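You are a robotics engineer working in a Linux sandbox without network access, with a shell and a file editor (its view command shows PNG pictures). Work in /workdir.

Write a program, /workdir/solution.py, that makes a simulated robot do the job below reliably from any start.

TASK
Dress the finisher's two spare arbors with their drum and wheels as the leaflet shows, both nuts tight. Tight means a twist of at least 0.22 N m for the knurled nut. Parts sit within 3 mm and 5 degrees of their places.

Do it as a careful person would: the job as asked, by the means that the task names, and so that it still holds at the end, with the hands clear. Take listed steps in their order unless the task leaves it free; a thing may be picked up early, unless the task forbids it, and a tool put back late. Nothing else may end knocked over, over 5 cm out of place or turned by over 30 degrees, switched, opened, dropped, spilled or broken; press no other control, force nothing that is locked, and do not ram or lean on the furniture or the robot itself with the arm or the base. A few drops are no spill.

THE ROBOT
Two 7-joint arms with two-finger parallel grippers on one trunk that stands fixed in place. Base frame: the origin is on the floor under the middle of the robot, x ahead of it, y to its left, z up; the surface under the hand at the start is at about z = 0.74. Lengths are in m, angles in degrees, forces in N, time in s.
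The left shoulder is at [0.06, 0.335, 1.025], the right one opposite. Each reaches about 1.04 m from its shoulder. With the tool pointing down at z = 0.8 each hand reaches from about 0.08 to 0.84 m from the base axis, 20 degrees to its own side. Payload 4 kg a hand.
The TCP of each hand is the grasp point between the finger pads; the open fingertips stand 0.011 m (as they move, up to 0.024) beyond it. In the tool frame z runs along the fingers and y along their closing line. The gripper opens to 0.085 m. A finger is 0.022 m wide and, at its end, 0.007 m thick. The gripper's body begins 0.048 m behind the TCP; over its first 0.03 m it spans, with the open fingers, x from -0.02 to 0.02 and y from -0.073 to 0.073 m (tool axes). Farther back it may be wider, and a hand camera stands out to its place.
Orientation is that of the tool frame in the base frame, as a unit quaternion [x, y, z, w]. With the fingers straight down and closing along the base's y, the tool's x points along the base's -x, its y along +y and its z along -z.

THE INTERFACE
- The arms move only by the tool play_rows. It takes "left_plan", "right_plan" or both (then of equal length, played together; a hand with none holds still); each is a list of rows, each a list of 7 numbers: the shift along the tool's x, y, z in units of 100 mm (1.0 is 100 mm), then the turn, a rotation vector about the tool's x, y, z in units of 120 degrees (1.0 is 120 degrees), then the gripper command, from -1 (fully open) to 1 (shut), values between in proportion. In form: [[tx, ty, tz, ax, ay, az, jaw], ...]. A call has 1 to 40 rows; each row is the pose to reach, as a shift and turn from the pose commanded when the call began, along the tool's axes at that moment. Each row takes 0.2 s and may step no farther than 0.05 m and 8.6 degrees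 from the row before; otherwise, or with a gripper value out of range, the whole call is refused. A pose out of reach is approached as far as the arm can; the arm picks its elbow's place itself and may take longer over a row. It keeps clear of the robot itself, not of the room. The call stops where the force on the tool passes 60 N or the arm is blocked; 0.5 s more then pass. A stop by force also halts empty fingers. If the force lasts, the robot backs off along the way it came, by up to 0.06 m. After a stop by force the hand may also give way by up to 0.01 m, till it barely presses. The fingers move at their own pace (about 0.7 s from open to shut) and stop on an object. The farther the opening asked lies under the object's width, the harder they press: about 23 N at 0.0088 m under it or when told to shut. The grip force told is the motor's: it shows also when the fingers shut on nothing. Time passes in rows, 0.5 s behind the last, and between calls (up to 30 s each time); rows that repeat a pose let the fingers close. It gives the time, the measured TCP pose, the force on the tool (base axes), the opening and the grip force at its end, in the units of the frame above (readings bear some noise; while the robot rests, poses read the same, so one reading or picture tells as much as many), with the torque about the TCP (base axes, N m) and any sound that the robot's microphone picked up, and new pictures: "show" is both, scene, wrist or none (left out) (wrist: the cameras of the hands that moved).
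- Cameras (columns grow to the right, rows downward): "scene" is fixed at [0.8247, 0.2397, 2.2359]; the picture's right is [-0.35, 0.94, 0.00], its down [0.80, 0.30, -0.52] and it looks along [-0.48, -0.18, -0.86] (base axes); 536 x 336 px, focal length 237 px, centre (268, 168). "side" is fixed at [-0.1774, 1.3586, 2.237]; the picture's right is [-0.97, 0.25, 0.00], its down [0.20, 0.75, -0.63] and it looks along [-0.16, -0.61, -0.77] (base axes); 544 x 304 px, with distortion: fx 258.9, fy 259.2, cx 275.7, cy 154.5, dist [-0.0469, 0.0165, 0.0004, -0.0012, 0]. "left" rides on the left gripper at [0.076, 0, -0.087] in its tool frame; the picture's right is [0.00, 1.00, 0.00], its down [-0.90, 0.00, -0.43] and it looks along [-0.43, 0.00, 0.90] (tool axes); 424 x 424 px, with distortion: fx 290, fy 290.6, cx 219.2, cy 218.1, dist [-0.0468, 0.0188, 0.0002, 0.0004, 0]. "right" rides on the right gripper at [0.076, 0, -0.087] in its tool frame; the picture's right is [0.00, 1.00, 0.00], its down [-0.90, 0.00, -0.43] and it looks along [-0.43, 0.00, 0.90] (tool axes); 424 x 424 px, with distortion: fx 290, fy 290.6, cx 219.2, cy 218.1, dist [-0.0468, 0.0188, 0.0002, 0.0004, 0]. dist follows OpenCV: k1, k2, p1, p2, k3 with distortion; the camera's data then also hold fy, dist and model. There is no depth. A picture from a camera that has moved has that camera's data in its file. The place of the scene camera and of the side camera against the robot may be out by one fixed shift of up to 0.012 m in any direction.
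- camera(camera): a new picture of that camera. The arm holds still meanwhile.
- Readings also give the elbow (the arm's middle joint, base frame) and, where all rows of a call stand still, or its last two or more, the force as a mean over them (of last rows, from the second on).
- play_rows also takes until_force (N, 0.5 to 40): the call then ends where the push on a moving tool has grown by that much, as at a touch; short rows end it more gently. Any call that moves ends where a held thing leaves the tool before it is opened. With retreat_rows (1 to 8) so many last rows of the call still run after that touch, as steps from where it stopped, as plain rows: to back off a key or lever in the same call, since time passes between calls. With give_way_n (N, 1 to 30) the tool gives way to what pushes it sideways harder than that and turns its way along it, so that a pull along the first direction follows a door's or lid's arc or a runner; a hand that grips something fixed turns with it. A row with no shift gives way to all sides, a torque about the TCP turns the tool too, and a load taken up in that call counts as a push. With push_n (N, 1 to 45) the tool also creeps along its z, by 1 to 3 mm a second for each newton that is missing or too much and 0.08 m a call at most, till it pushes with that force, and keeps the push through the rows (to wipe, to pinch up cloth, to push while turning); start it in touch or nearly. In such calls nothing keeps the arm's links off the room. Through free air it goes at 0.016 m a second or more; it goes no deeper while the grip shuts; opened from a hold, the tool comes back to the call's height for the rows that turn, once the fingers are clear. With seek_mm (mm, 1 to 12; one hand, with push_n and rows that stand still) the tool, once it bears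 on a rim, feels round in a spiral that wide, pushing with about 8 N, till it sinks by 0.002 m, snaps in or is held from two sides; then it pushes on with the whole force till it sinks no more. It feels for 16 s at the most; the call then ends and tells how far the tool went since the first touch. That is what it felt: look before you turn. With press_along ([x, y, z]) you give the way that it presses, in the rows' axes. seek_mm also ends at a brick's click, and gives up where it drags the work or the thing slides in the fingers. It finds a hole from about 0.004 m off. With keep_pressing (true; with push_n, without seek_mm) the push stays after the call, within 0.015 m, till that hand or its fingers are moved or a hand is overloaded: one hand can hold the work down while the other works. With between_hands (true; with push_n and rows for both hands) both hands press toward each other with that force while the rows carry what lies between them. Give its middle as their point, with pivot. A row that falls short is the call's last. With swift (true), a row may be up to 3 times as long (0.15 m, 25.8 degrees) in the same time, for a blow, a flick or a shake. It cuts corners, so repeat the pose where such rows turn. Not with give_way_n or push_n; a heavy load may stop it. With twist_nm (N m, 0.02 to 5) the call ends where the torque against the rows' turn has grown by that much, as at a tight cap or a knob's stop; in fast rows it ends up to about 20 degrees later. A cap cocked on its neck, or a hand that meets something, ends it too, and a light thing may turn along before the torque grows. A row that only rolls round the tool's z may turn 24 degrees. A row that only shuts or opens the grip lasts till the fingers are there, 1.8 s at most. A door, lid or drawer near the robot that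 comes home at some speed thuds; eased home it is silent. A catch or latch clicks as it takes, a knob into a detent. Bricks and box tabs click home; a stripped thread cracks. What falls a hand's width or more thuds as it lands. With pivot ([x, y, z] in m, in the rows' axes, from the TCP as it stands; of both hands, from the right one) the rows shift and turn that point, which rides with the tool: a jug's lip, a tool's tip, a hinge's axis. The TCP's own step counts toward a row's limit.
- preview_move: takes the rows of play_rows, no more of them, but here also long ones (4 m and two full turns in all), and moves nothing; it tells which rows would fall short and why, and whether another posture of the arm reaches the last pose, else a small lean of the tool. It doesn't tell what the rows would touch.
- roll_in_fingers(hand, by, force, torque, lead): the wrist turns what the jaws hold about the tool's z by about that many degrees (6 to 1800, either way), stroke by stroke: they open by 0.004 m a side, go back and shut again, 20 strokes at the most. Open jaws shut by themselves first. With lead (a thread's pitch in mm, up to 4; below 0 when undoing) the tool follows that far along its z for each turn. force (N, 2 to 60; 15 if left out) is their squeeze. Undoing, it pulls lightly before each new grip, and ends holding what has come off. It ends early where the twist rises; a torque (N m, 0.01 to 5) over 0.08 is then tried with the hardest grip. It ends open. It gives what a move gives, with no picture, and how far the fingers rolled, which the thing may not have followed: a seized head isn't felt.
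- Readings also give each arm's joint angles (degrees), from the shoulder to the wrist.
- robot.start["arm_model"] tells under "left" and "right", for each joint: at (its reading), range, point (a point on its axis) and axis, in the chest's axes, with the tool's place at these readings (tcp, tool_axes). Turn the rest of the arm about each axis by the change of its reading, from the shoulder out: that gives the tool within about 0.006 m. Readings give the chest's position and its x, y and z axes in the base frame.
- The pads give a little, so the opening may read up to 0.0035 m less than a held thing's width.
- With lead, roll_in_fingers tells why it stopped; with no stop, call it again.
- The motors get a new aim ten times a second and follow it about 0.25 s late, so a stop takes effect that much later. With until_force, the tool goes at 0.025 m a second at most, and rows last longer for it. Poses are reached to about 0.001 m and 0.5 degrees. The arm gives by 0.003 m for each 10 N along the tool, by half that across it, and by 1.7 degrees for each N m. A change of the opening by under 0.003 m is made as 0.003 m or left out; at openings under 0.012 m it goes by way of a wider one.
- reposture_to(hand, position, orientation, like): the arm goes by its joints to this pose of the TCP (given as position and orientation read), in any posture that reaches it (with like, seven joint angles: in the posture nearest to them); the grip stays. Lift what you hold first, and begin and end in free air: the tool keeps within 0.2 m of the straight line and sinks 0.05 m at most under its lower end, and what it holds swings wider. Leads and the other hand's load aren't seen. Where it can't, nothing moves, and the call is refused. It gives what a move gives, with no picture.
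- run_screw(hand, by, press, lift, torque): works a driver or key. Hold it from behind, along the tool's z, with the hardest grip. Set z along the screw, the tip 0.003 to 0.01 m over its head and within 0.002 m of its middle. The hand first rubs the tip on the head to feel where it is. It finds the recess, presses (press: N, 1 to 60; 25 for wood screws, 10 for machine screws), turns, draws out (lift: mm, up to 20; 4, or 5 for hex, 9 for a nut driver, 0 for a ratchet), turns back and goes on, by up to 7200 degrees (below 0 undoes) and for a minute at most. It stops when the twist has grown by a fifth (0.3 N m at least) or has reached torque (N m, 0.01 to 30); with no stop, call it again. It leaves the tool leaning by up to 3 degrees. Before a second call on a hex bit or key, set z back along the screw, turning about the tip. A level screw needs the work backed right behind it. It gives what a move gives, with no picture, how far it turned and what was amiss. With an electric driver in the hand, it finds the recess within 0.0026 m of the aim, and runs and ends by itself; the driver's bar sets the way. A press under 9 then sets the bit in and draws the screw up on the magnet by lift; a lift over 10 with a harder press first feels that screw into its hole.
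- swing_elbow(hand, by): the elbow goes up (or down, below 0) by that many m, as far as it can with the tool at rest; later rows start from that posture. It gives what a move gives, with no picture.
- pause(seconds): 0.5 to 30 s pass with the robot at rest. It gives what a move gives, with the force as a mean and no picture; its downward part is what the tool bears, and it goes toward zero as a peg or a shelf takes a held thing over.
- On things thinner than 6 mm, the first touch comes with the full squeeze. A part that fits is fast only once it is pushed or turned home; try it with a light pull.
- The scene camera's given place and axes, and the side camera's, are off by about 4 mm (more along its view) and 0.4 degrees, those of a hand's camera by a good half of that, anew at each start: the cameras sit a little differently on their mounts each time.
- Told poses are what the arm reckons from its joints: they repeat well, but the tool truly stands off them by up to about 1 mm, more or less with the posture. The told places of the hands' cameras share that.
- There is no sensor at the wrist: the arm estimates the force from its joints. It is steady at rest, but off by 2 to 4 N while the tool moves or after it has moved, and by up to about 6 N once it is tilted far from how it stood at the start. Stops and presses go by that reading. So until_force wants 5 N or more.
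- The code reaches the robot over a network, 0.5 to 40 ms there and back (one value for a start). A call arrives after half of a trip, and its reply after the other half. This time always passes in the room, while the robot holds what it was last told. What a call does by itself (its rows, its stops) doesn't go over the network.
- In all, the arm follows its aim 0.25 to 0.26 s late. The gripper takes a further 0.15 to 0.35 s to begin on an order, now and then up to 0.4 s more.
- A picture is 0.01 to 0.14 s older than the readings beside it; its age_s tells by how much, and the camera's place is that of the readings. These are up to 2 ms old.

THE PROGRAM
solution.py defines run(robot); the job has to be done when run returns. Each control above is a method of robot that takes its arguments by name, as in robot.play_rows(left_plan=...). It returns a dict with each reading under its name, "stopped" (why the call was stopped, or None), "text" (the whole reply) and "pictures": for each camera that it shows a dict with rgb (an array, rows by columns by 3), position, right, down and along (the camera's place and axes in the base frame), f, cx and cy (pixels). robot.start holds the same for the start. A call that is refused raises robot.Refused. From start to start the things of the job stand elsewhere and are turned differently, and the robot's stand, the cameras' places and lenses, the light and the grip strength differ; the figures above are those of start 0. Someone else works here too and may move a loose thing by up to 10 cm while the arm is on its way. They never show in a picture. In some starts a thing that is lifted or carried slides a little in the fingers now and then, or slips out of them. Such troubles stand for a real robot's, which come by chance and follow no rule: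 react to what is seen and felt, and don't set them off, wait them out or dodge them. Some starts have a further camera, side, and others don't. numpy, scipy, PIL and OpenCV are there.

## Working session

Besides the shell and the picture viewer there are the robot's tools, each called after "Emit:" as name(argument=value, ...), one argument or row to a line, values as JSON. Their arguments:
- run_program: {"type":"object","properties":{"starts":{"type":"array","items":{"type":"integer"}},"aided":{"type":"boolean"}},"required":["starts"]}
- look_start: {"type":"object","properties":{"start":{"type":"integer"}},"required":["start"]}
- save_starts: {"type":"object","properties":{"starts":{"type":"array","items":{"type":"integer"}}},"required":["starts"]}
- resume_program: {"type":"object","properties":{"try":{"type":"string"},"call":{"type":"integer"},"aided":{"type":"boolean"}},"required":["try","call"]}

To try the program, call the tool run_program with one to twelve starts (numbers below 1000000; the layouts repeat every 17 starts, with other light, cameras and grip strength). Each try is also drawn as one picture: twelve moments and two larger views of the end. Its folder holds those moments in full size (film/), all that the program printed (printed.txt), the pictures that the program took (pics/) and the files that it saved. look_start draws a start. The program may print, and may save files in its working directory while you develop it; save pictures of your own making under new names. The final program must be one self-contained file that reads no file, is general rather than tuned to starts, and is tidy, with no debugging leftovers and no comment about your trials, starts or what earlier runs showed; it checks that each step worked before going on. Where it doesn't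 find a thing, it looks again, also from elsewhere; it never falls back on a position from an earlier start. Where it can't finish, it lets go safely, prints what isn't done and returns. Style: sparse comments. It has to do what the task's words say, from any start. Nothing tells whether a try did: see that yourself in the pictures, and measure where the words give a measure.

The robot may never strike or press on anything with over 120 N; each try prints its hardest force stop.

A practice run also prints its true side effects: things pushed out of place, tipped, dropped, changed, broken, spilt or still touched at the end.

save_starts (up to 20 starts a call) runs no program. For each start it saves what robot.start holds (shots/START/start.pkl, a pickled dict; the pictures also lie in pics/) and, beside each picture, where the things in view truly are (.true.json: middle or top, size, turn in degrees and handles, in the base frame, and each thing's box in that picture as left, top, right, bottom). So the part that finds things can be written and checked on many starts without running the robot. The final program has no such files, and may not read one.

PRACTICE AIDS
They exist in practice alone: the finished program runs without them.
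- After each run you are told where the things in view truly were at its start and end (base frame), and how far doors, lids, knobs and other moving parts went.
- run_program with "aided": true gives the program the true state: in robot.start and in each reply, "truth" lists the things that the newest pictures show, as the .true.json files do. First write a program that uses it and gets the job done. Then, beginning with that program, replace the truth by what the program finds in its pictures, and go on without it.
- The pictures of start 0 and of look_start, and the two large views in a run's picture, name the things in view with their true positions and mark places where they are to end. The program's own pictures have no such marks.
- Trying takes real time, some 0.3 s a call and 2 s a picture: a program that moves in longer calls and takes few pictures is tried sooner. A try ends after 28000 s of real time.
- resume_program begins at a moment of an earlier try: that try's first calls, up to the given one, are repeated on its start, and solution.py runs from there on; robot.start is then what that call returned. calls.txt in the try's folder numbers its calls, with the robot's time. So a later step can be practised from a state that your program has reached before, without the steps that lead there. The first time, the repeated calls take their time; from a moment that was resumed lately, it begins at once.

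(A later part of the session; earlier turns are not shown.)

```bash
cd /workdir && wc -l src/*.py && cat build.sh && cat src/a_head.py src/b_vision.py
```

```text
  109 src/a_head.py
  320 src/b_vision.py
  227 src/c_bench.py
  206 src/d_arm.py
  460 src/e_job.py
   52 src/z_dev.py
 1374 total
#!/bin/bash
cd /workdir; cat src/[a-y]_*.py > sol.py
if [ "$1" = dev ]; then cat sol.py src/z_dev.py > solution.py; elif [ "$1" = final ]; then cp sol.py solution.py; fi
"""Dress the finisher's two spare arbors as the leaflet shows and tighten both nuts."""
from dataclasses import dataclass
from functools import cached_property
from itertools import product

import cv2
import numpy as np
from scipy import ndimage
from scipy.spatial.transform import Rotation

TABLE = 0.74
PLATE_TOP = 0.755
PLATE_SIZE = (0.225, 0.082)
PUCK_TOP = 0.756
ARBOR_SPACING = 0.132
PITCH = 0.0015
TORQUE = 0.36
TRAVEL_HEIGHT = 0.96
PALM = 0.048
UP = np.array([0.0, 0.0, 1.0])


@dataclass(frozen=True)
class Shape:
    """A turned part: cylinders (radius, bottom, top), visible circles (radius, height), and its grip."""
    name: str
    solids: tuple
    circles: tuple
    grip_width: float = 0.0
    grip_height: float = 0.0

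    @property
    def height(self):
        return self.circles[0][1]

    @property
    def radius(self):
        return max(s[0] for s in self.solids)


def washer(name, radius, bore, height, grip_height):
    return Shape(name, ((radius, 0, height),), ((bore, height), (radius, height), (radius, 0)),
                 2 * radius, grip_height)


def wheel(name, radius, height):
    low, high = height / 2 - 0.006, height / 2 + 0.006
    return Shape(name, ((radius, low, high), (0.019, 0, height)),
                 ((0.0086, height), (0.019, height), (0.019, high), (radius, high), (radius, low)),
                 0.038, high + 0.002)


def spindle(name, tip):
    top = tip - TABLE
    return Shape(name, ((0.02, 0.022, 0.0244), (0.0152, 0.0244, 0.036), (0.008, 0.036, top - 0.021),
                        (0.006, top - 0.021, top - 0.001)),
                 ((0.0052, top), (0.008, 0.036), (0.0152, 0.036), (0.02, 0.0244), (0.02, 0.022)))


FLANGE = washer('flange', 0.0288, 0.0089, 0.008, -0.0015)
SLEEVE = washer('sanding sleeve', 0.0279, 0.0255, 0.0496, 0.025)
SPACER = washer('brass spacer', 0.0139, 0.0089, 0.014, 0.003)
NUT = washer('knurled nut', 0.0168, 0.0061, 0.0137, 0.003)
DRUM = Shape('rubber drum', ((0.025, 0.0025, 0.048), (0.015, 0, 0.05)),
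             ((0.0085, 0.0506), (0.0153, 0.0506), (0.0251, 0.048), (0.025, 0.0025)), 0.05, 0.025)
BRUSH = wheel('brush wheel', 0.0524, 0.034)
FELT = wheel('felt wheel', 0.0445, 0.032)
SHORT = spindle('sanding arbor', 0.859)
TALL = spindle('polishing arbor', 0.889)
PARTS = (FLANGE, DRUM, SLEEVE, BRUSH, FELT, SPACER, NUT)

# The leaflet's steps: the part, its arbor and the height of its underside when seated.
STEPS = ((FLANGE, SHORT, 0.776), (FLANGE, TALL, 0.776), (DRUM, SHORT, 0.784), (SLEEVE, SHORT, 0.784),
         (BRUSH, TALL, 0.784), (SPACER, TALL, 0.818), (FELT, TALL, 0.832),
         (FLANGE, SHORT, 0.834), (FLANGE, TALL, 0.864), (NUT, SHORT, 0.842), (NUT, TALL, 0.872))


def norm(v):
    return np.linalg.norm(v, axis=-1)


def unit(v):
    return v / np.maximum(norm(v)[..., None], 1e-12)


def attitude(yaw, tilt=0.0):
    """Tool axes: fingers down, turned by yaw, leaning about their closing line by tilt."""
    return Rotation.from_euler('ZY', [yaw, -tilt], degrees=True).as_matrix() * (-1, 1, -1)


def fingertip(gap):
    """How far the fingertips stand beyond the TCP at this opening."""
    return 0.011 + 0.053 * (np.sqrt(1 - (gap / 0.114 - 0.089) ** 2) - 0.754)


def hand_boxes(gap):
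    """The hand as boxes (low corner, high corner) in the tool frame; the fingers come first."""
    t, y = fingertip(gap), gap / 2
    finger = [((-0.011, y, t - 0.038), (0.011, y + 0.007, t)),
              ((-0.011, y, t - 0.045), (0.011, y + 0.014, t - 0.005)),
              ((-0.018, y + 0.002, t - 0.075), (0.018, y + 0.028, t - 0.037))]
    mirrored = [((a[0], -b[1], a[2]), (b[0], -a[1], b[2])) for a, b in finger]
    body = [((-0.02, -0.075, -0.1), (0.02, 0.075, -0.048)),
            ((-0.04, -0.04, -0.2), (0.04, 0.04, -0.095)),
            ((-0.057, -0.02, -0.125), (0.098, 0.02, -0.082)),
            ((-0.05, -0.05, -0.36), (0.05, 0.05, -0.16))]
    return np.array(finger + mirrored + body)


# ---------------------------------------------------------------- pictures

class View:
    """A hand camera's picture; mount is the camera's error (shift, turn) in its own axes."""

    def __init__(self, picture, position, axes, gap, mount):
        self.rgb = cv2.GaussianBlur(np.asarray(picture['rgb'], np.float32), (0, 0), 0.7)
        self.told_axes = np.array([picture[k] for k in ('right', 'down', 'along')], float)
        self.told_eye = np.array(picture['position'], float)
        self.focal = np.array([picture['f'], picture.get('fy', picture['f'])], float)
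        self.centre = np.array([picture['cx'], picture['cy']], float)
        self.dist = np.array(picture.get('dist', np.zeros(5)), float)
        self.remount(mount)
        self.tool = position, axes
        self.hand = hand_boxes(gap + 0.003)[:7]
        self.open = np.ones(self.rgb.shape[:2], np.uint8)
        for box in self.hand:
            corners = np.array(list(product(*box.T))) @ axes.T + position
            hull = cv2.convexHull(self.project(corners).round().astype(np.int32))
            cv2.fillConvexPoly(self.open, hull, 0)
        self.open = cv2.erode(self.open, np.ones((9, 9), np.uint8), borderValue=0).astype(np.float32)
        self.wood = self.table_colour()

    def remount(self, mount):
        self.axes = Rotation.from_rotvec(mount[3:]).as_matrix() @ self.told_axes
        self.eye = self.told_eye + mount[:3] @ self.told_axes

    def project(self, points):
        q = (points - self.eye) @ self.axes.T
        depth = np.maximum(q[..., 2], 0.005)
        x, y = q[..., 0] / depth, q[..., 1] / depth
        k1, k2, p1, p2, k3 = self.dist
        r2 = np.minimum(x * x + y * y, 2.0)
        g = 1 + r2 * (k1 + r2 * (k2 + r2 * k3))
        bent = np.stack([x * g + 2 * p1 * x * y + p2 * (r2 + 2 * x * x),
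                         y * g + 2 * p2 * x * y + p1 * (r2 + 2 * y * y)], -1)
        return bent * self.focal + self.centre

    def sees(self, points):
        return sample(self.open, self.project(points)) > 0.99

    def reaches(self, points):
        """Like sees, but also for points between the fingers."""
        position, axes = self.tool
        start = (points - position) @ axes
        ray = (self.eye - position) @ axes - start
        ends = (self.hand[:, :, None] - start) / np.where(np.abs(ray) < 1e-9, 1e-9, ray)
        blocked = np.maximum(ends.min(1).max(-1), 0) < np.minimum(ends.max(1).min(-1), 1)
        uv = self.project(points)
        return ~blocked.any(0) & ((uv > 4) & (uv < np.array(self.open.shape[::-1]) - 5)).all(1)

    def field(self):
        """The middle and half width of the patch of table in view."""
        height = self.eye[2] - TABLE
        return self.eye[:2] + self.axes[2, :2] * height / max(-self.axes[2, 2], 0.5), 0.72 * height

    def colours(self, points):
        return sample(self.rgb, self.project(points))

    def table_colour(self):
        pixels = self.rgb[::3, ::3][self.open[::3, ::3] > 0] + 1
        tint = tint_of(pixels)
        warm = (tint[:, 0] > 0.08) & (tint[:, 1] > 0.05)
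        return np.median(pixels[warm] if warm.sum() > 200 else pixels, axis=0)

    @cached_property
    def surfaces(self):
        """Masks of bare table, of grey or white things and of blue ones."""
        rgb = cv2.GaussianBlur(self.rgb, (0, 0), 1.2)
        red, green = np.moveaxis(tint_of(rgb) - tint_of(self.wood), -1, 0)
        alike = (np.abs(red - green * 0.8) < 0.075) & (np.abs(red + green) < 0.28) & (self.open > 0)
        light = np.log(rgb.mean(-1) + 4)
        usual = cv2.GaussianBlur(light * alike, (0, 0), 30) / (cv2.GaussianBlur(alike * 1.0, (0, 0), 30) + 1e-6)
        bare = ndimage.binary_opening(alike & (light < usual + 0.25), iterations=3)
        return np.dstack([bare, (red + green < -0.35) & (red > -0.48), (red < -0.5) & (green < -0.55)]).astype(np.float32)


def sample(image, uv):
    flat = uv.reshape(-1, 2).astype(np.float32)
    count = len(flat)
    padded = np.zeros((count // 1024 + 1, 1024, 2), np.float32)
    padded.reshape(-1, 2)[:count] = flat
    values = cv2.remap(image, padded, None, cv2.INTER_LINEAR, borderMode=cv2.BORDER_REPLICATE)
    return values.reshape(-1, *image.shape[2:])[:count].reshape(uv.shape[:-1] + image.shape[2:])


def tint_of(rgb):
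    """Log ratios red to green and green to blue, which shadows leave alone."""
    logs = np.log(rgb + 4.0)
    return logs[..., :2] - logs[..., 1:]


def plane(xs, ys, z):
    x, y = np.meshgrid(xs, ys, indexing='ij')
    return np.stack([x, y, np.full_like(x, z)], -1)


def ring(radius, z, count):
    a = (np.arange(count) + 0.5) * 2 * np.pi / count
    return np.stack([radius * np.cos(a), radius * np.sin(a), np.full(count, z)], -1)


def hidden(points, eye, cylinders, margin):
    """Which points lie behind upright cylinders (x, y, radius, bottom, top) as seen from the eye."""
    out = np.zeros(len(points), bool)
    ray = eye - points
    rise = np.where(np.abs(ray[:, 2]) < 1e-9, 1e-9, ray[:, 2])
    for x, y, radius, bottom, top in cylinders:
        start = points[:, :2] - (x, y)
        ends = (np.array([[bottom - margin], [top + margin]]) - points[:, 2]) / rise
        first, last = np.maximum(ends.min(0), 0), np.minimum(ends.max(0), 1)
        nearest = -(start * ray[:, :2]).sum(1) / np.maximum((ray[:, :2] ** 2).sum(1), 1e-12)
        t = np.clip(nearest, first, last)
        out |= (first < last) & (norm(start + t[:, None] * ray[:, :2]) < radius + margin)
    return out


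@dataclass(eq=False)
class Thing:
    """A shape at a place: base is the middle of its underside, axes its frame."""
    shape: Shape
    base: np.ndarray
    axes: np.ndarray = None
    score: float = 0.0
    doubtful: bool = False

    def __post_init__(self):
        self.base = np.array(self.base, float)
        self.axes = np.eye(3) if self.axes is None else self.axes

    @property
    def xy(self):
        return self.middle[:2]

    @property
    def middle(self):
        return self.base + self.axes[:, 2] * self.shape.height / 2

    @property
    def lean(self):
        return np.degrees(np.arccos(min(abs(self.axes[2, 2]), 1)))

    @property
    def depth(self):
        """How far its lowest point lies under its middle."""
        lean, half = np.radians(self.lean), self.shape.height / 2
        return max(r * np.sin(lean) + (half - bottom) * np.cos(lean) for r, bottom, _ in self.shape.solids)

    def moved(self, shift, turn=(0, 0, 0)):
        axes = Rotation.from_rotvec(turn).as_matrix() @ self.axes
        return Thing(self.shape, self.middle + shift - axes[:, 2] * self.shape.height / 2, axes)

    def facing(self, direction):
        """The same thing with the end that is turned this way as its top; all parts are alike at both ends."""
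        return self if self.axes[:, 2] @ direction >= 0 else self.moved(0, self.axes[:, 0] * np.pi)

    def cylinders(self):
        if self.lean > 8:
            return [(*self.xy, self.shape.radius, self.middle[2] - self.depth, self.middle[2] + self.depth)]
        return [(*self.xy, r, self.base[2] + a, self.base[2] + b) for r, a, b in self.shape.solids]

    def place(self, local):
        return local @ self.axes.T + self.base

    def surface(self):
        rings = [ring(r, z, int(8 + r * 1300)) for radius, a, b in self.shape.solids
                 for z in np.linspace(a, b, int((b - a) / 0.012) + 2)
                 for r in (np.arange(radius, 0.003, -0.012) if z in (a, b) else [radius])]
        return self.place(np.vstack(rings))

    def edges(self, eye):
        """The edges that show from the eye: points and tangents, in the thing's own frame."""
        eye = (eye - self.base) @ self.axes
        points, tangents = [], []
        for radius, z in self.shape.circles:
            points.append(ring(radius, z if eye[2] > self.shape.height / 2 else self.shape.height - z,
                               int(20 + 1300 * radius)))
            tangents.append(np.cross(UP, points[-1]) / radius)
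        for radius, a, b in self.shape.solids:
            z = np.arange(a + 0.002, b - 0.001, 0.003)
            for side in (-1, 1) if norm(eye[:2]) > radius * 1.2 else ():
                angle = np.arctan2(eye[1], eye[0]) + side * np.arccos(radius / norm(eye[:2]))
                points.append(np.outer(z, UP) + (radius * np.cos(angle), radius * np.sin(angle), 0))
                tangents.append(np.outer(np.ones_like(z), UP))
        points, tangents = np.vstack(points), np.vstack(tangents)
        shown = ~hidden(points, eye, [(0, 0, *s) for s in self.shape.solids], -0.0003)
        return points[shown], tangents[shown]

    def outline(self, view, others=()):
        """Its edges as far as the view shows them, and their share of all."""
        points, tangents = self.edges(view.eye)
        shown = view.reaches(self.place(points)) & ~hidden(self.place(points), view.eye, others, 0.001)
        return points[shown], tangents[shown], shown.mean()


def resting(shape, z, lean=0.0, heading=0.0):
    """A part over the origin that touches the height z."""
    thing = Thing(shape, (0, 0, -shape.height / 2)).moved(0, np.radians(lean) * np.array(
        [np.cos(np.radians(heading)), np.sin(np.radians(heading)), 0]))
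    return thing.moved((z + thing.depth) * UP)


def edge_frames(view, thing, points, tangents):
    uv = view.project(thing.place(points))
    along = unit(view.project(thing.place(points + 0.0003 * tangents)) - uv)
    return uv, along[:, ::-1] * (1, -1), along


def edge_strength(view, uv, across, along, offsets):
    """Relative contrast across and along each edge, at offsets (pixels) from it."""
    at = uv[:, None] + offsets[None, :, None] * across[:, None]
    level = sample(view.rgb, at).mean((1, 2))[:, None] + 25
    return [norm(sample(view.rgb, at + 0.7 * d[:, None]) - sample(view.rgb, at - 0.7 * d[:, None])) / level
            for d in (across, along)]


def match(views, thing, others=()):
    """How well the edges of the pictures bear a thing out (0 to 1), and the share of it in view."""
    marks, shares = [], []
    for view in views:
        points, tangents, share = thing.outline(view, others)
        shares.append(share)
        if len(points):
            across, along = edge_strength(view, *edge_frames(view, thing, points, tangents),
                                          np.array([-0.6, 0, 0.6]))
            marks.append(((across ** 2 - along ** 2) / (across ** 2 + along ** 2 + 0.012)).mean(1))
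    return (np.concatenate(marks).mean() if marks else 0.0), max(shares, default=0.0)


def fit(sightings, spread, others=(), windows=(6, 4, 2.5, 2)):
    """Least squares on edges. sightings(x) yields (view, thing) for parameters x near zero."""
    spread = np.asarray(spread, float)
    x = np.zeros(len(spread))
    for window in windows:
        offsets = np.arange(-window, window + 0.1, 0.25)
        edges = []
        for view, thing in sightings(x):
            points, tangents, _ = thing.outline(view, others)
            uv, across, along = edge_frames(view, thing, points, tangents)
            strength, sideways = edge_strength(view, uv, across, along, offsets)
            merit = (strength - 0.5 * sideways) * np.exp(-0.7 * (offsets / window) ** 2)
            merit[:, 1:-1][(strength[:, 1:-1] < strength[:, :-2]) | (strength[:, 1:-1] < strength[:, 2:])] = 0
            merit[:, [0, -1]] = 0
            best, peak = merit.argmax(1), merit.max(1)
            edges.append((points, uv + offsets[best, None] * across, across, peak / (peak + 0.15)))

        def misses(x):
            return np.concatenate([((view.project(thing.place(points)) - found) * across).sum(1)
                                   for (view, thing), (points, found, across, _) in zip(sightings(x), edges)])

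        weight = np.concatenate([e[3] for e in edges])
        miss = misses(x)
        slope = np.stack([misses(x + 0.1 * step) - miss for step in np.diag(spread)], 1) / 0.1
        change = np.zeros(len(x))
        for _ in range(4):
            w = 0.3 * weight / (1 + ((miss + slope @ change) / (0.25 * window)) ** 2)
            change = -np.linalg.solve(slope.T * w @ slope + np.eye(len(x)), slope.T * w @ miss + x / spread)
        x = x + change * spread
    return x


def refine(views, thing, others=(), spread=(0.004, 0.004), frame=np.eye(3), **options):
    """The thing moved onto the edges in the views; spread is for the frame's x, y, z and two leans."""
    def at(x):
        x = np.pad(x, (0, 6 - len(x)))
        return thing.moved(frame @ x[:3], frame @ x[3:])

    best = at(fit(lambda x: ((view, at(x)) for view in views), spread, others, **options))
    best.score = match(views, best, others)[0]
    return best


def tint_at(view, points, others=()):
    """Tint and log brightness at these points, against the table's."""
    shown = view.reaches(points) & ~hidden(points, view.eye, others, 0.001)
    colour = np.median(view.colours(points[shown] if shown.any() else points), axis=0)
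    return (*(tint_of(colour) - tint_of(view.wood)), np.log((colour.mean() + 4) / (view.wood.mean() + 4)))


def edge_field(view, grid):
    """The direction of the picture's edges on a level grid, as complex numbers of twice their angle."""
    image = view.colours(grid)
    level = 6 * (image.mean(-1, keepdims=True) + 25)
    slope = (cv2.Sobel(image, cv2.CV_32F, 0, 1) + 1j * cv2.Sobel(image, cv2.CV_32F, 1, 0)) / level
    field = (slope ** 2).sum(-1) / ((np.abs(slope) ** 2).sum(-1) + 0.012) * view.sees(grid)
    return ndimage.gaussian_filter(field, 0.6).astype(np.complex64)


def candidates(view, models, middle, reach, count):
    """The likeliest places within reach of the middle for each model, a thing over the origin."""
    cell, tile = 0.0015, 32
    tiles = int(2 * reach / cell / tile) + 1
    rim = int(0.09 / cell)
    steps = (np.arange(tiles * tile + 2 * rim) - rim - tiles * tile // 2) * cell
    fields, found = {}, []
    for model in models:
        z = round(model.middle[2] + (model.depth if model.lean < 5 else 0), 3)
        grid = plane(middle[0] + steps, middle[1] + steps, z)
        if z not in fields:
            fields[z] = np.lib.stride_tricks.sliding_window_view(edge_field(view, grid), (tile, tile))
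        marks = np.zeros(grid.shape[:2])
        for i, j in product(range(rim, rim + tiles * tile, tile), repeat=2):
            if not view.sees(grid[i:i + tile:8, j:j + tile:8]).any():
                continue
            centre = grid[i + tile // 2, j + tile // 2]
            eye = view.eye - centre * (1, 1, 0)
            points, tangents = model.edges(eye)
            rays = model.place(np.array([points, points + 0.0003 * tangents])) - eye
            flat = (eye + rays * ((z - eye[2]) / rays[..., 2:]))[..., :2]
            di, dj = np.clip(np.round(flat[0] / cell).astype(int), -rim, rim).T
            along = unit(flat[1] - flat[0]) @ (1, 1j)
            marks[i:i + tile, j:j + tile] = np.tensordot(
                -np.conj(along ** 2).astype(np.complex64), fields[z][i + di, j + dj], 1).real / len(di)
        i, j = np.nonzero((marks == ndimage.maximum_filter(marks, 9)) & (marks > 0.14))
        for k in np.argsort(-marks[i, j])[:count]:
            found.append(model.moved(grid[i[k], j[k]] * (1, 1, 0)))
            found[-1].score = marks[i[k], j[k]]
    return sorted(found, key=lambda thing: -thing.score)
```

```bash
cd /workdir && cat src/c_bench.py src/d_arm.py
```

```text
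# ---------------------------------------------------------------- the bench

def looks_like(view, thing, others=()):
    """Whether the colours suit the part."""
    shape, sight = thing.shape, unit(view.eye - thing.middle)
    thing = thing.facing(sight)

    def face(radius, z):
        return tint_at(view, thing.place(ring(radius, z, 32)), others)

    end_on = thing.axes[:, 2] @ sight > 0.5
    if end_on:
        red, green, light = face((shape.circles[0][0] + shape.circles[1][0]) / 2, shape.height)
    else:
        wall = thing.place(ring(shape.radius, shape.height / 2, 32))
        red, green, light = tint_at(view, wall[(wall - thing.middle) @ sight > 0.4 * shape.radius], others)
    if shape is FELT:
        return red < -0.42 and green < -0.48
    if shape is BRUSH:
        return red > -0.27 and light > face(0.035, 0.023)[2] + 0.3
    if shape is SLEEVE:
        return red > 0.08
    if shape is SPACER:
        return green > -0.15 and red < 0.1 and (green > 0.2 or light > 0.35)
    grey = -0.5 < red < -0.1 and -0.56 < green < -0.13
    if shape is DRUM:
        return grey and (face(0.0195, 0.05)[2] < light - 0.1 if end_on else light < 0.1)
    return grey and (shape is NUT or light > -0.4)


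def overlap(a, b):
    return norm(a.xy - b.xy) < 0.85 * (a.shape.radius + b.shape.radius)


def intersect(a, b):
    """Whether two things would share space."""
    for one, other in ((a, b), (b, a)):
        local = (np.vstack([one.surface(), one.middle]) - other.base) @ other.axes
        for radius, bottom, top in other.shape.solids:
            if ((norm(local[:, :2]) < radius - 0.003) & (local[:, 2] > bottom + 0.002)
                    & (local[:, 2] < top - 0.002)).any():
                return True
    return False


def surface_at(views, points):
    """Per view: whether the points are in sight, and the three surface masks there."""
    seen = np.array([view.sees(points) for view in views])
    masks = np.array([sample(view.surfaces, view.project(points)) > 0.5 for view in views])
    return seen, np.moveaxis(masks, -1, 0) & seen


class Bench:
    """What is known of the bench: the plate, its arbors, the parts and whatever else is in the way."""
    CELL = 0.005
    XS, YS = np.arange(0.15, 1.15, CELL), np.arange(-0.9, 0.8, CELL)

    def __init__(self):
        self.views = []
        self.plate = None
        self.arbors = {}
        self.loose = []
        self.fitted = []
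        self.clutter = np.zeros((0, 3))
        self.bare = self.paper = np.zeros((len(self.XS), len(self.YS)), bool)

    def things(self, but=None):
        return [t for t in (*self.arbors.values(), *self.fitted, *self.loose) if t is not but]

    def cylinders(self, but=None):
        return [c for thing in self.things(but) for c in thing.cylinders()]

    def cell(self, xy):
        return tuple(int(np.abs(axis - value).argmin()) for axis, value in zip((self.XS, self.YS), xy))

    def on_plate(self, points, margin=0.0):
        middle, lengthwise = self.plate
        offset = points[..., :2] - middle
        return ((np.abs(offset @ lengthwise) < PLATE_SIZE[0] / 2 + margin)
                & (np.abs(offset @ (lengthwise[::-1] * (1, -1))) < PLATE_SIZE[1] / 2 + margin))

    def find_arbors(self):
        xs, ys = np.arange(0.2, 1.0, 0.002), np.arange(-0.7, 0.6, 0.002)
        seen, (_, _, blue) = surface_at(self.views, plane(xs, ys, PLATE_TOP))
        blue = ndimage.binary_fill_holes(ndimage.binary_closing(blue.sum(0) > 0.4 * seen.sum(0), iterations=3))
        labels, count = ndimage.label(ndimage.binary_opening(blue, iterations=3))
        options = []
        for label in range(1, count + 1):
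            i, j = np.nonzero(labels == label)
            middle, size, angle = cv2.minAreaRect(np.stack([xs[i], ys[j]], 1).astype(np.float32))
            if abs(max(size) - PLATE_SIZE[0]) > 0.04 or abs(min(size) - PLATE_SIZE[1]) > 0.03:
                continue
            angle = np.radians(angle + (90 if size[1] > size[0] else 0))
            for side in (-1, 1):
                half = side * ARBOR_SPACING / 2 * np.array([np.cos(angle), np.sin(angle)])
                options.append([refine(self.views, Thing(shape, (*(middle + sign * half), TABLE)))
                                for shape, sign in ((SHORT, 1), (TALL, -1))])
        if not options:
            return False
        self.set_arbors(*max(options, key=lambda pair: pair[0].score + pair[1].score))
        return True

    def set_arbors(self, short, tall):
        self.arbors = {SHORT: short, TALL: tall}
        self.plate = (short.xy + tall.xy) / 2, unit(short.xy - tall.xy)

    def map_surfaces(self):
        seen, (bare, grey, _) = surface_at(self.views, plane(self.XS, self.YS, TABLE))
        self.bare = bare.any(0)
        grey = ndimage.binary_closing(grey.any(0) & ~self.bare, iterations=2)
        grey &= ~self.on_plate(plane(self.XS, self.YS, TABLE), 0.03) & (self.XS > 0.35)[:, None]
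        self.paper = ndimage.binary_opening(grey, np.ones((15, 15)))
        self.paper = ndimage.binary_dilation(self.paper, iterations=8, mask=grey)
        self.unseen = ~seen.any(0)

    def map_clutter(self):
        """Points on all that is not bare table nor a known thing; leaflets and walls rise steeply."""
        grid = plane(self.XS, self.YS, TABLE)
        standing = ~self.bare & ~self.unseen & ~self.on_plate(grid, 0.01) & (self.XS > 0.3)[:, None]
        cylinders = self.cylinders()
        board = np.zeros_like(standing)
        for thing in self.things():
            distance = norm(grid[..., :2] - thing.xy)
            standing &= distance > thing.shape.radius + 0.006
            board |= (distance < 0.062) & (thing.shape is FLANGE)
        board &= standing
        standing &= ~board
        points = grid[standing]
        blank = np.array([hidden(points, view.eye, cylinders, 0.006) | ~view.sees(points) for view in self.views])
        standing[standing] = ~blank.all(0)
        points = grid[ndimage.binary_opening(standing, np.ones((3, 3)))]
        layers = [grid[board] + 0.008 * UP]
        for height in (0.008, 0.02, 0.035, 0.05):
            points = points[~surface_at(self.views, points + (height - 0.006) * UP)[1][0].any(0)]
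            layers.append(points + height * UP)
        depth = np.cumsum(np.cumsum(self.paper, 0) > 0, 0) * self.CELL
        for share in (0.25, 0.5, 0.75, 1.0):
            layers.append((grid + np.minimum(1.6 * depth, 0.3)[..., None] * share * UP)[depth > 0][::3])
        layers.append(grid[self.on_plate(grid, 0.002)] + (PLATE_TOP - TABLE) * UP)
        self.clutter = np.vstack(layers)

    def search(self, views, shape, z, known):
        """Upright parts of this shape with the underside at z, best first."""
        others = [c for thing in known for c in thing.cylinders()]
        found = []
        for view in views:
            for guess in candidates(view, [resting(shape, z)], *view.field(), 8):
                if (not self.paper[self.cell(guess.xy)] and not any(overlap(guess, t) for t in known)
                        and all(norm(t.xy - guess.xy) > 0.008 for t in found) and looks_like(view, guess, others)):
                    found.append(self.confirm(views, guess, others))
        best = []
        for thing in sorted(found, key=lambda t: -t.score):
            if thing.score > 0.5 and not any(overlap(thing, t) for t in best):
                best.append(thing)
        return best

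    def search_astray(self, views, shape, known, area=None):
        """A part that may have fallen: on the table or on something, upright, leaning or on its side."""
        others = [c for thing in known for c in thing.cylinders()]
        models = [resting(shape, z) for z in (TABLE, TABLE + 0.008, PUCK_TOP, PUCK_TOP + 0.008, 0.776, 0.79)]
        if shape.radius > 1.5 * shape.height:
            models += [resting(shape, TABLE + 0.004, 25, heading) for heading in range(0, 360, 60)]
        else:
            models += [resting(shape, z, 90, heading) for z in (TABLE, PLATE_TOP) for heading in range(0, 180, 15)]
        fits = []
        for view in views:
            guesses = [guess for guess in candidates(view, models, *(area or view.field()), 4)
                       if not self.paper[self.cell(guess.xy)] and looks_like(view, guess, others)
                       and not any(intersect(guess, t) for t in known if overlap(guess, t))]
            for guess in guesses[:12]:
                showing = [v for v in views if guess.outline(v, others)[2] > 0.45]
                if showing:
                    fits.append(refine(showing, guess, others, (0.006, 0.006, 0.008, 0.2, 0.2, 0.2),
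                                       windows=(9, 7, 5, 3, 2, 2)))
                    fits[-1].score -= 0.1 * (len(showing) < 2)
        fits = [thing.facing(UP) for thing in fits if thing.score > 0.36
                and TABLE - 0.005 < thing.middle[2] - thing.depth
                and not any(intersect(thing, t) for t in known if overlap(thing, t))]
        return max(fits, key=lambda thing: thing.score, default=None)

    @staticmethod
    def confirm(views, guess, others):
        """The guess as fitted in each view that shows it, averaged."""
        shares = np.array([guess.outline(view, others)[2] for view in views])
        fits = [refine([view], guess, others, windows=(5, 3, 2))
                for view, share in zip(views, shares) if share > max(0.9 * shares.max(), 0.5)]
        if not fits:
            return Thing(guess.shape, guess.base)
        scores = np.array([max(t.score, 0.01) for t in fits])
        return Thing(guess.shape, np.average([t.base for t in fits], 0, scores ** 2),
                     score=(scores.max() + scores.mean()) / 2)

    def find_parts(self, wanted):
        """Look through the overview pictures for the wanted parts; returns those still missing."""
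        self.loose = []
        missing = []
        for shape in (BRUSH, FELT, SLEEVE, DRUM, FLANGE, NUT, SPACER):
            count = wanted.count(shape)
            if count:
                found = self.search(self.views, shape, PUCK_TOP if shape is FLANGE else TABLE, self.things())
                self.loose += found[:count]
                missing += [shape] * (count - len(found))
        return missing

    def obstacles(self, but=None, extra=()):
        return np.vstack([self.clutter] + [thing.surface() for thing in (*self.things(but), *extra)])

    def free_spot(self, part, near):
        """A place on bare table with room all round, as near to the given one as may be."""
        grid = plane(self.XS, self.YS, TABLE)[..., :2]
        free = ndimage.binary_closing(self.bare, iterations=3)
        for thing in self.things(part):
            free &= norm(grid - thing.xy) > thing.shape.radius
        room = ndimage.distance_transform_edt(free) * self.CELL - part.shape.radius
        merit = np.minimum(room, 0.07) - 0.1 * norm(grid - near) - (grid[..., 0] < 0.35)
        return grid[np.unravel_index(merit.argmax(), merit.shape)]


def clearance(points, position, axes, gap):
    """Least distance of the hand from the points, on its way in along its z; below 0 if it cuts them."""
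    local = (points - position) @ axes
    boxes = hand_boxes(gap)
    boxes[:, 0, 2] = -0.5
    outside = np.maximum(boxes[:, None, 0] - local, local - boxes[:, None, 1])
    return (norm(np.maximum(outside, 0)) + np.minimum(outside.max(-1), 0)).min(initial=1.0)


# ---------------------------------------------------------------- the arms

class Failure(Exception):
    """A step can't be finished."""


class Arm:
    UPPER, FORE, WRIST, REACH = 0.4208, 0.3143, 0.31, 0.722

    def __init__(self, robot, name):
        self.robot, self.name = robot, name
        self.side = 1 if name == 'left' else -1
        self.shoulder = np.array([0.06, 0.335 * self.side, 1.025])
        self.rest = np.array([0.36, 0.42 if name == 'left' else -0.33, 1.08])
        self.mount = np.zeros(6)
        self.calibrated = False
        self.load = None
        self.opening = 0.085
        self.read(robot.start, 0.0)

    def read(self, reply, near_yaw):
        self.reply = reply
        self.position = np.array(reply[self.name + '_position'], float)
        self.axes = Rotation.from_quat(reply[self.name + '_orientation']).as_matrix()
        yaw = np.degrees(np.arctan2(-self.axes[0, 1], self.axes[1, 1]))
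        self.yaw = near_yaw + (yaw - near_yaw + 180) % 360 - 180
        self.tilt = np.degrees(np.arctan2(-self.axes[2, 0], -self.axes[2, 2]))
        self.gap = reply[self.name + '_finger_gap']
        self.squeeze = reply[self.name + '_finger_force']
        self.stopped = reply.get('stopped')

    def easy_yaw(self, point):
        """The yaw that leaves the last joint in the middle of its range."""
        x, y = (point - self.shoulder[:len(point)])[:2]
        return np.degrees(np.arctan2(y, x)) + 180 * self.side

    def reaches(self, position, yaw, tilt=0.0):
        axes = attitude(yaw, tilt)
        span = position - self.WRIST * axes[:, 2] - self.shoulder
        length = norm(span)
        if not 0.27 < length < self.REACH:
            return False
        line = span / length
        along = (self.UPPER ** 2 - self.FORE ** 2 + length ** 2) / (2 * length)
        elbow = along * line + np.sqrt(self.UPPER ** 2 - along ** 2) * unit(UP - line[2] * line)
        forearm = unit(span - elbow)
        bend = np.degrees(np.arccos(forearm @ axes[:, 2]))
        roll = np.degrees(np.arccos(np.clip(-unit(np.cross(forearm, axes[:, 2])) @ axes[:, 1], -1, 1)))
        return 20 < bend < 108 and roll < 142 and abs(yaw - self.easy_yaw(position)) < 142

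    def within_reach(self, position, axes):
        span = position - self.WRIST * axes[:, 2] - self.shoulder
        excess = norm(span[:2]) - np.sqrt(max((self.REACH + 0.005) ** 2 - span[2] ** 2, 0))
        return position - max(excess, 0) * unit(span * (1, 1, 0))

    def play(self, rows, near_yaw, **options):
        jaw = float(np.clip(1 - 2 * self.opening / 0.085, -1, 1))
        plan = [[*map(float, row), jaw] for row in rows]
        self.read(self.robot.play_rows(**{self.name + '_plan': plan}, **options), near_yaw)

    def move(self, position=None, yaw=None, tilt=None, step=0.04, hold=0, **options):
        """Go straight to a pose; returns whether the hand got there without a stop."""
        start = np.array([*self.position, self.yaw, self.tilt])
        goal = np.array([*(self.position if position is None else position),
                         self.yaw if yaw is None else yaw, self.tilt if tilt is None else tilt], float)
        way = goal - start
        count = int(max(norm(way[:3]) / step, norm(way[3:]) / 7.5)) + 1
        if count + hold > 40 or abs(way[3]) > 160:
            half = start + way / 2
            return (self.move(half[:3], *half[3:], step, **{k: v for k, v in options.items() if k != 'show'})
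                    and self.move(goal[:3], *goal[3:], step, hold, **options))
        rows = []
        for pose in np.linspace(start, goal, count + 1)[1:]:
            axes = attitude(*pose[3:])
            shift = (self.within_reach(pose[:3], axes) - self.position) @ self.axes
            rows.append([*(shift * 10), *Rotation.from_matrix(self.axes.T @ axes).as_rotvec(degrees=True) / 120])
        self.play(rows + rows[-1:] * hold, (start[3] + goal[3]) / 2, **options)
        return not self.stopped

    def settle(self, position, yaw, tilt=0.0, **options):
        """Move, then take out what is left of the error."""
        arrived = self.move(position, yaw, tilt, hold=1, **options)
        if arrived and norm(self.position - position) > 0.0003:
            arrived = self.move(position, yaw, tilt, hold=1, **options)
        return arrived

    def feel(self, position, force=8, **options):
        """A slow straight move that ends at a touch; returns the way left."""
        self.move(position, step=0.005, hold=1, until_force=force, **options)
        return norm(self.position - position)

    def rise(self, height=TRAVEL_HEIGHT):
        if self.position[2] > height - 0.003:
            return True
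        if self.position[2] < 0.85 and abs(self.tilt) > 5 and not self.move(
                self.position - self.axes[:, 2] * 0.06, step=0.025):
            return False
        return self.move((*self.position[:2], height), step=0.03)

    def travel(self, position, yaw, tilt=0.0):
        """Up and across, to above the position."""
        return self.rise() and self.move((*position[:2], max(position[2], TRAVEL_HEIGHT)), yaw, tilt)

    def grip(self, opening):
        self.opening = min(opening, 0.085)
        for _ in range(3):
            before = self.gap
            self.play([[0] * 6] * 2, self.yaw)
            if abs(self.gap - self.opening) < 0.002 or (self.squeeze > 10 and abs(self.gap - before) < 0.002):
                break

    def holds(self, shape):
        return self.squeeze > 5 and -0.0075 < self.gap - shape.grip_width < 0.003

    def unfold(self):
        yaw = 150 * self.side
        like = [-10 if self.side > 0 else 17, 20, 0, 85, 0, 75, 30]
        for x in (0.42, 0.47, 0.37):
            try:
                self.read(self.robot.reposture_to(
                    hand=self.name, position=[x, 0.34 * self.side, 1.04], like=like,
                    orientation=Rotation.from_matrix(attitude(yaw)).as_quat().tolist()), yaw)
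                return
            except self.robot.Refused:
                self.move(self.position + 0.04 * UP)
        raise Failure(f'the {self.name} arm finds no working posture')

    def park(self):
        if norm(self.position - self.rest) > 0.02:
            self.travel(self.rest, 180 * self.side)

    def view(self):
        picture = self.robot.camera(camera=self.name)['pictures'][self.name]
        return View(picture, self.position, self.axes, self.gap, self.mount)

    def take(self, thing):
        self.load = Thing(thing.shape, (thing.base - self.position) @ self.axes, self.axes.T @ thing.axes)

    def held(self):
        return Thing(self.load.shape, self.position + self.axes @ self.load.base, self.axes @ self.load.axes)

    def upright_tilt(self):
        """The tilt of the hand at which the load stands upright."""
        x, _, z = self.load.axes[:, 2]
        return (np.degrees(np.arctan2(x, -z)) + 115) % 180 - 115

    def pose_for(self, base, yaw, tilt=None):
        """Position, yaw and tilt that bring the load's lowest point to base."""
        tilt = self.upright_tilt() if tilt is None else tilt
        axes = attitude(yaw, tilt)
        load = Thing(self.load.shape, axes @ self.load.base, axes @ self.load.axes)
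        return base + load.depth * UP - load.middle, yaw, tilt

    def inspect_load(self):
        """Measure how the load sits in the fingers; returns whether it was made out."""
        views, expected = [self.view()], self.held()
        best = refine(views, expected, (), (0.003, 0.001, 0.002, 0.015, 0.03), self.axes, windows=(8, 5, 3, 2, 2))
        margin = 0.04
        for x, z, lean in product((-0.006, 0, 0.006), (0, 0.006), (-0.25, 0, 0.25)):
            start = expected.moved(self.axes @ (x, 0, z), self.axes[:, 1] * lean)
            other = refine(views, start, (), (0.005, 0.001, 0.005, 0.015, 0.15), self.axes,
                           windows=(10, 7, 5, 3, 2, 2))
            if other.score > best.score + margin:
                best, margin = other, 0.0
        if best.score > 0.3:
            self.take(best)
        return best.score

    def spin(self, turn, **options):
        """Turn the hand about its z, clockwise from above for a positive turn."""
        angles = np.linspace(0, turn, int(abs(turn) / 22) + 2)[1:]
        self.play([[0, 0, 0, 0, 0, angle / 120] for angle in angles], self.yaw - turn / 2, **options)


def calibrate(arm, things, yaws, others=(), height=None):
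    """Look at upright things from several sides, which tells their places and the camera's mount."""
    groups = []
    for thing in things:
        above = (*thing.xy, height or thing.base[2] + thing.shape.height + 0.012)
        arm.rise()
        arm.opening = 0.085
        arm.travel(above, arm.easy_yaw(thing.xy) + yaws[0])
        views = []
        for yaw in yaws:
            arm.move(above, arm.easy_yaw(thing.xy) + yaw, 0, hold=2)
            views.append(arm.view())
        groups.append(views)
        yaws = yaws[::-1]

    def placed(x):
        return [thing.moved((*shift, 0)) for thing, shift in zip(things, x[6:].reshape(-1, 2))]

    def sightings(x):
        for thing, views in zip(placed(x), groups):
            for view in views:
                view.remount(x[:6])
                yield view, thing

    x = fit(sightings, [0.002, 0.002, 0.003] + [0.004] * 3 + [0.004] * 2 * len(things), others,
            windows=(12, 8, 5, 3, 2, 2))
    if min(match([view], thing, others)[0] for view, thing in sightings(x)) < 0.33:
        return None
    arm.mount, arm.calibrated = x[:6], True
    return placed(x)
```

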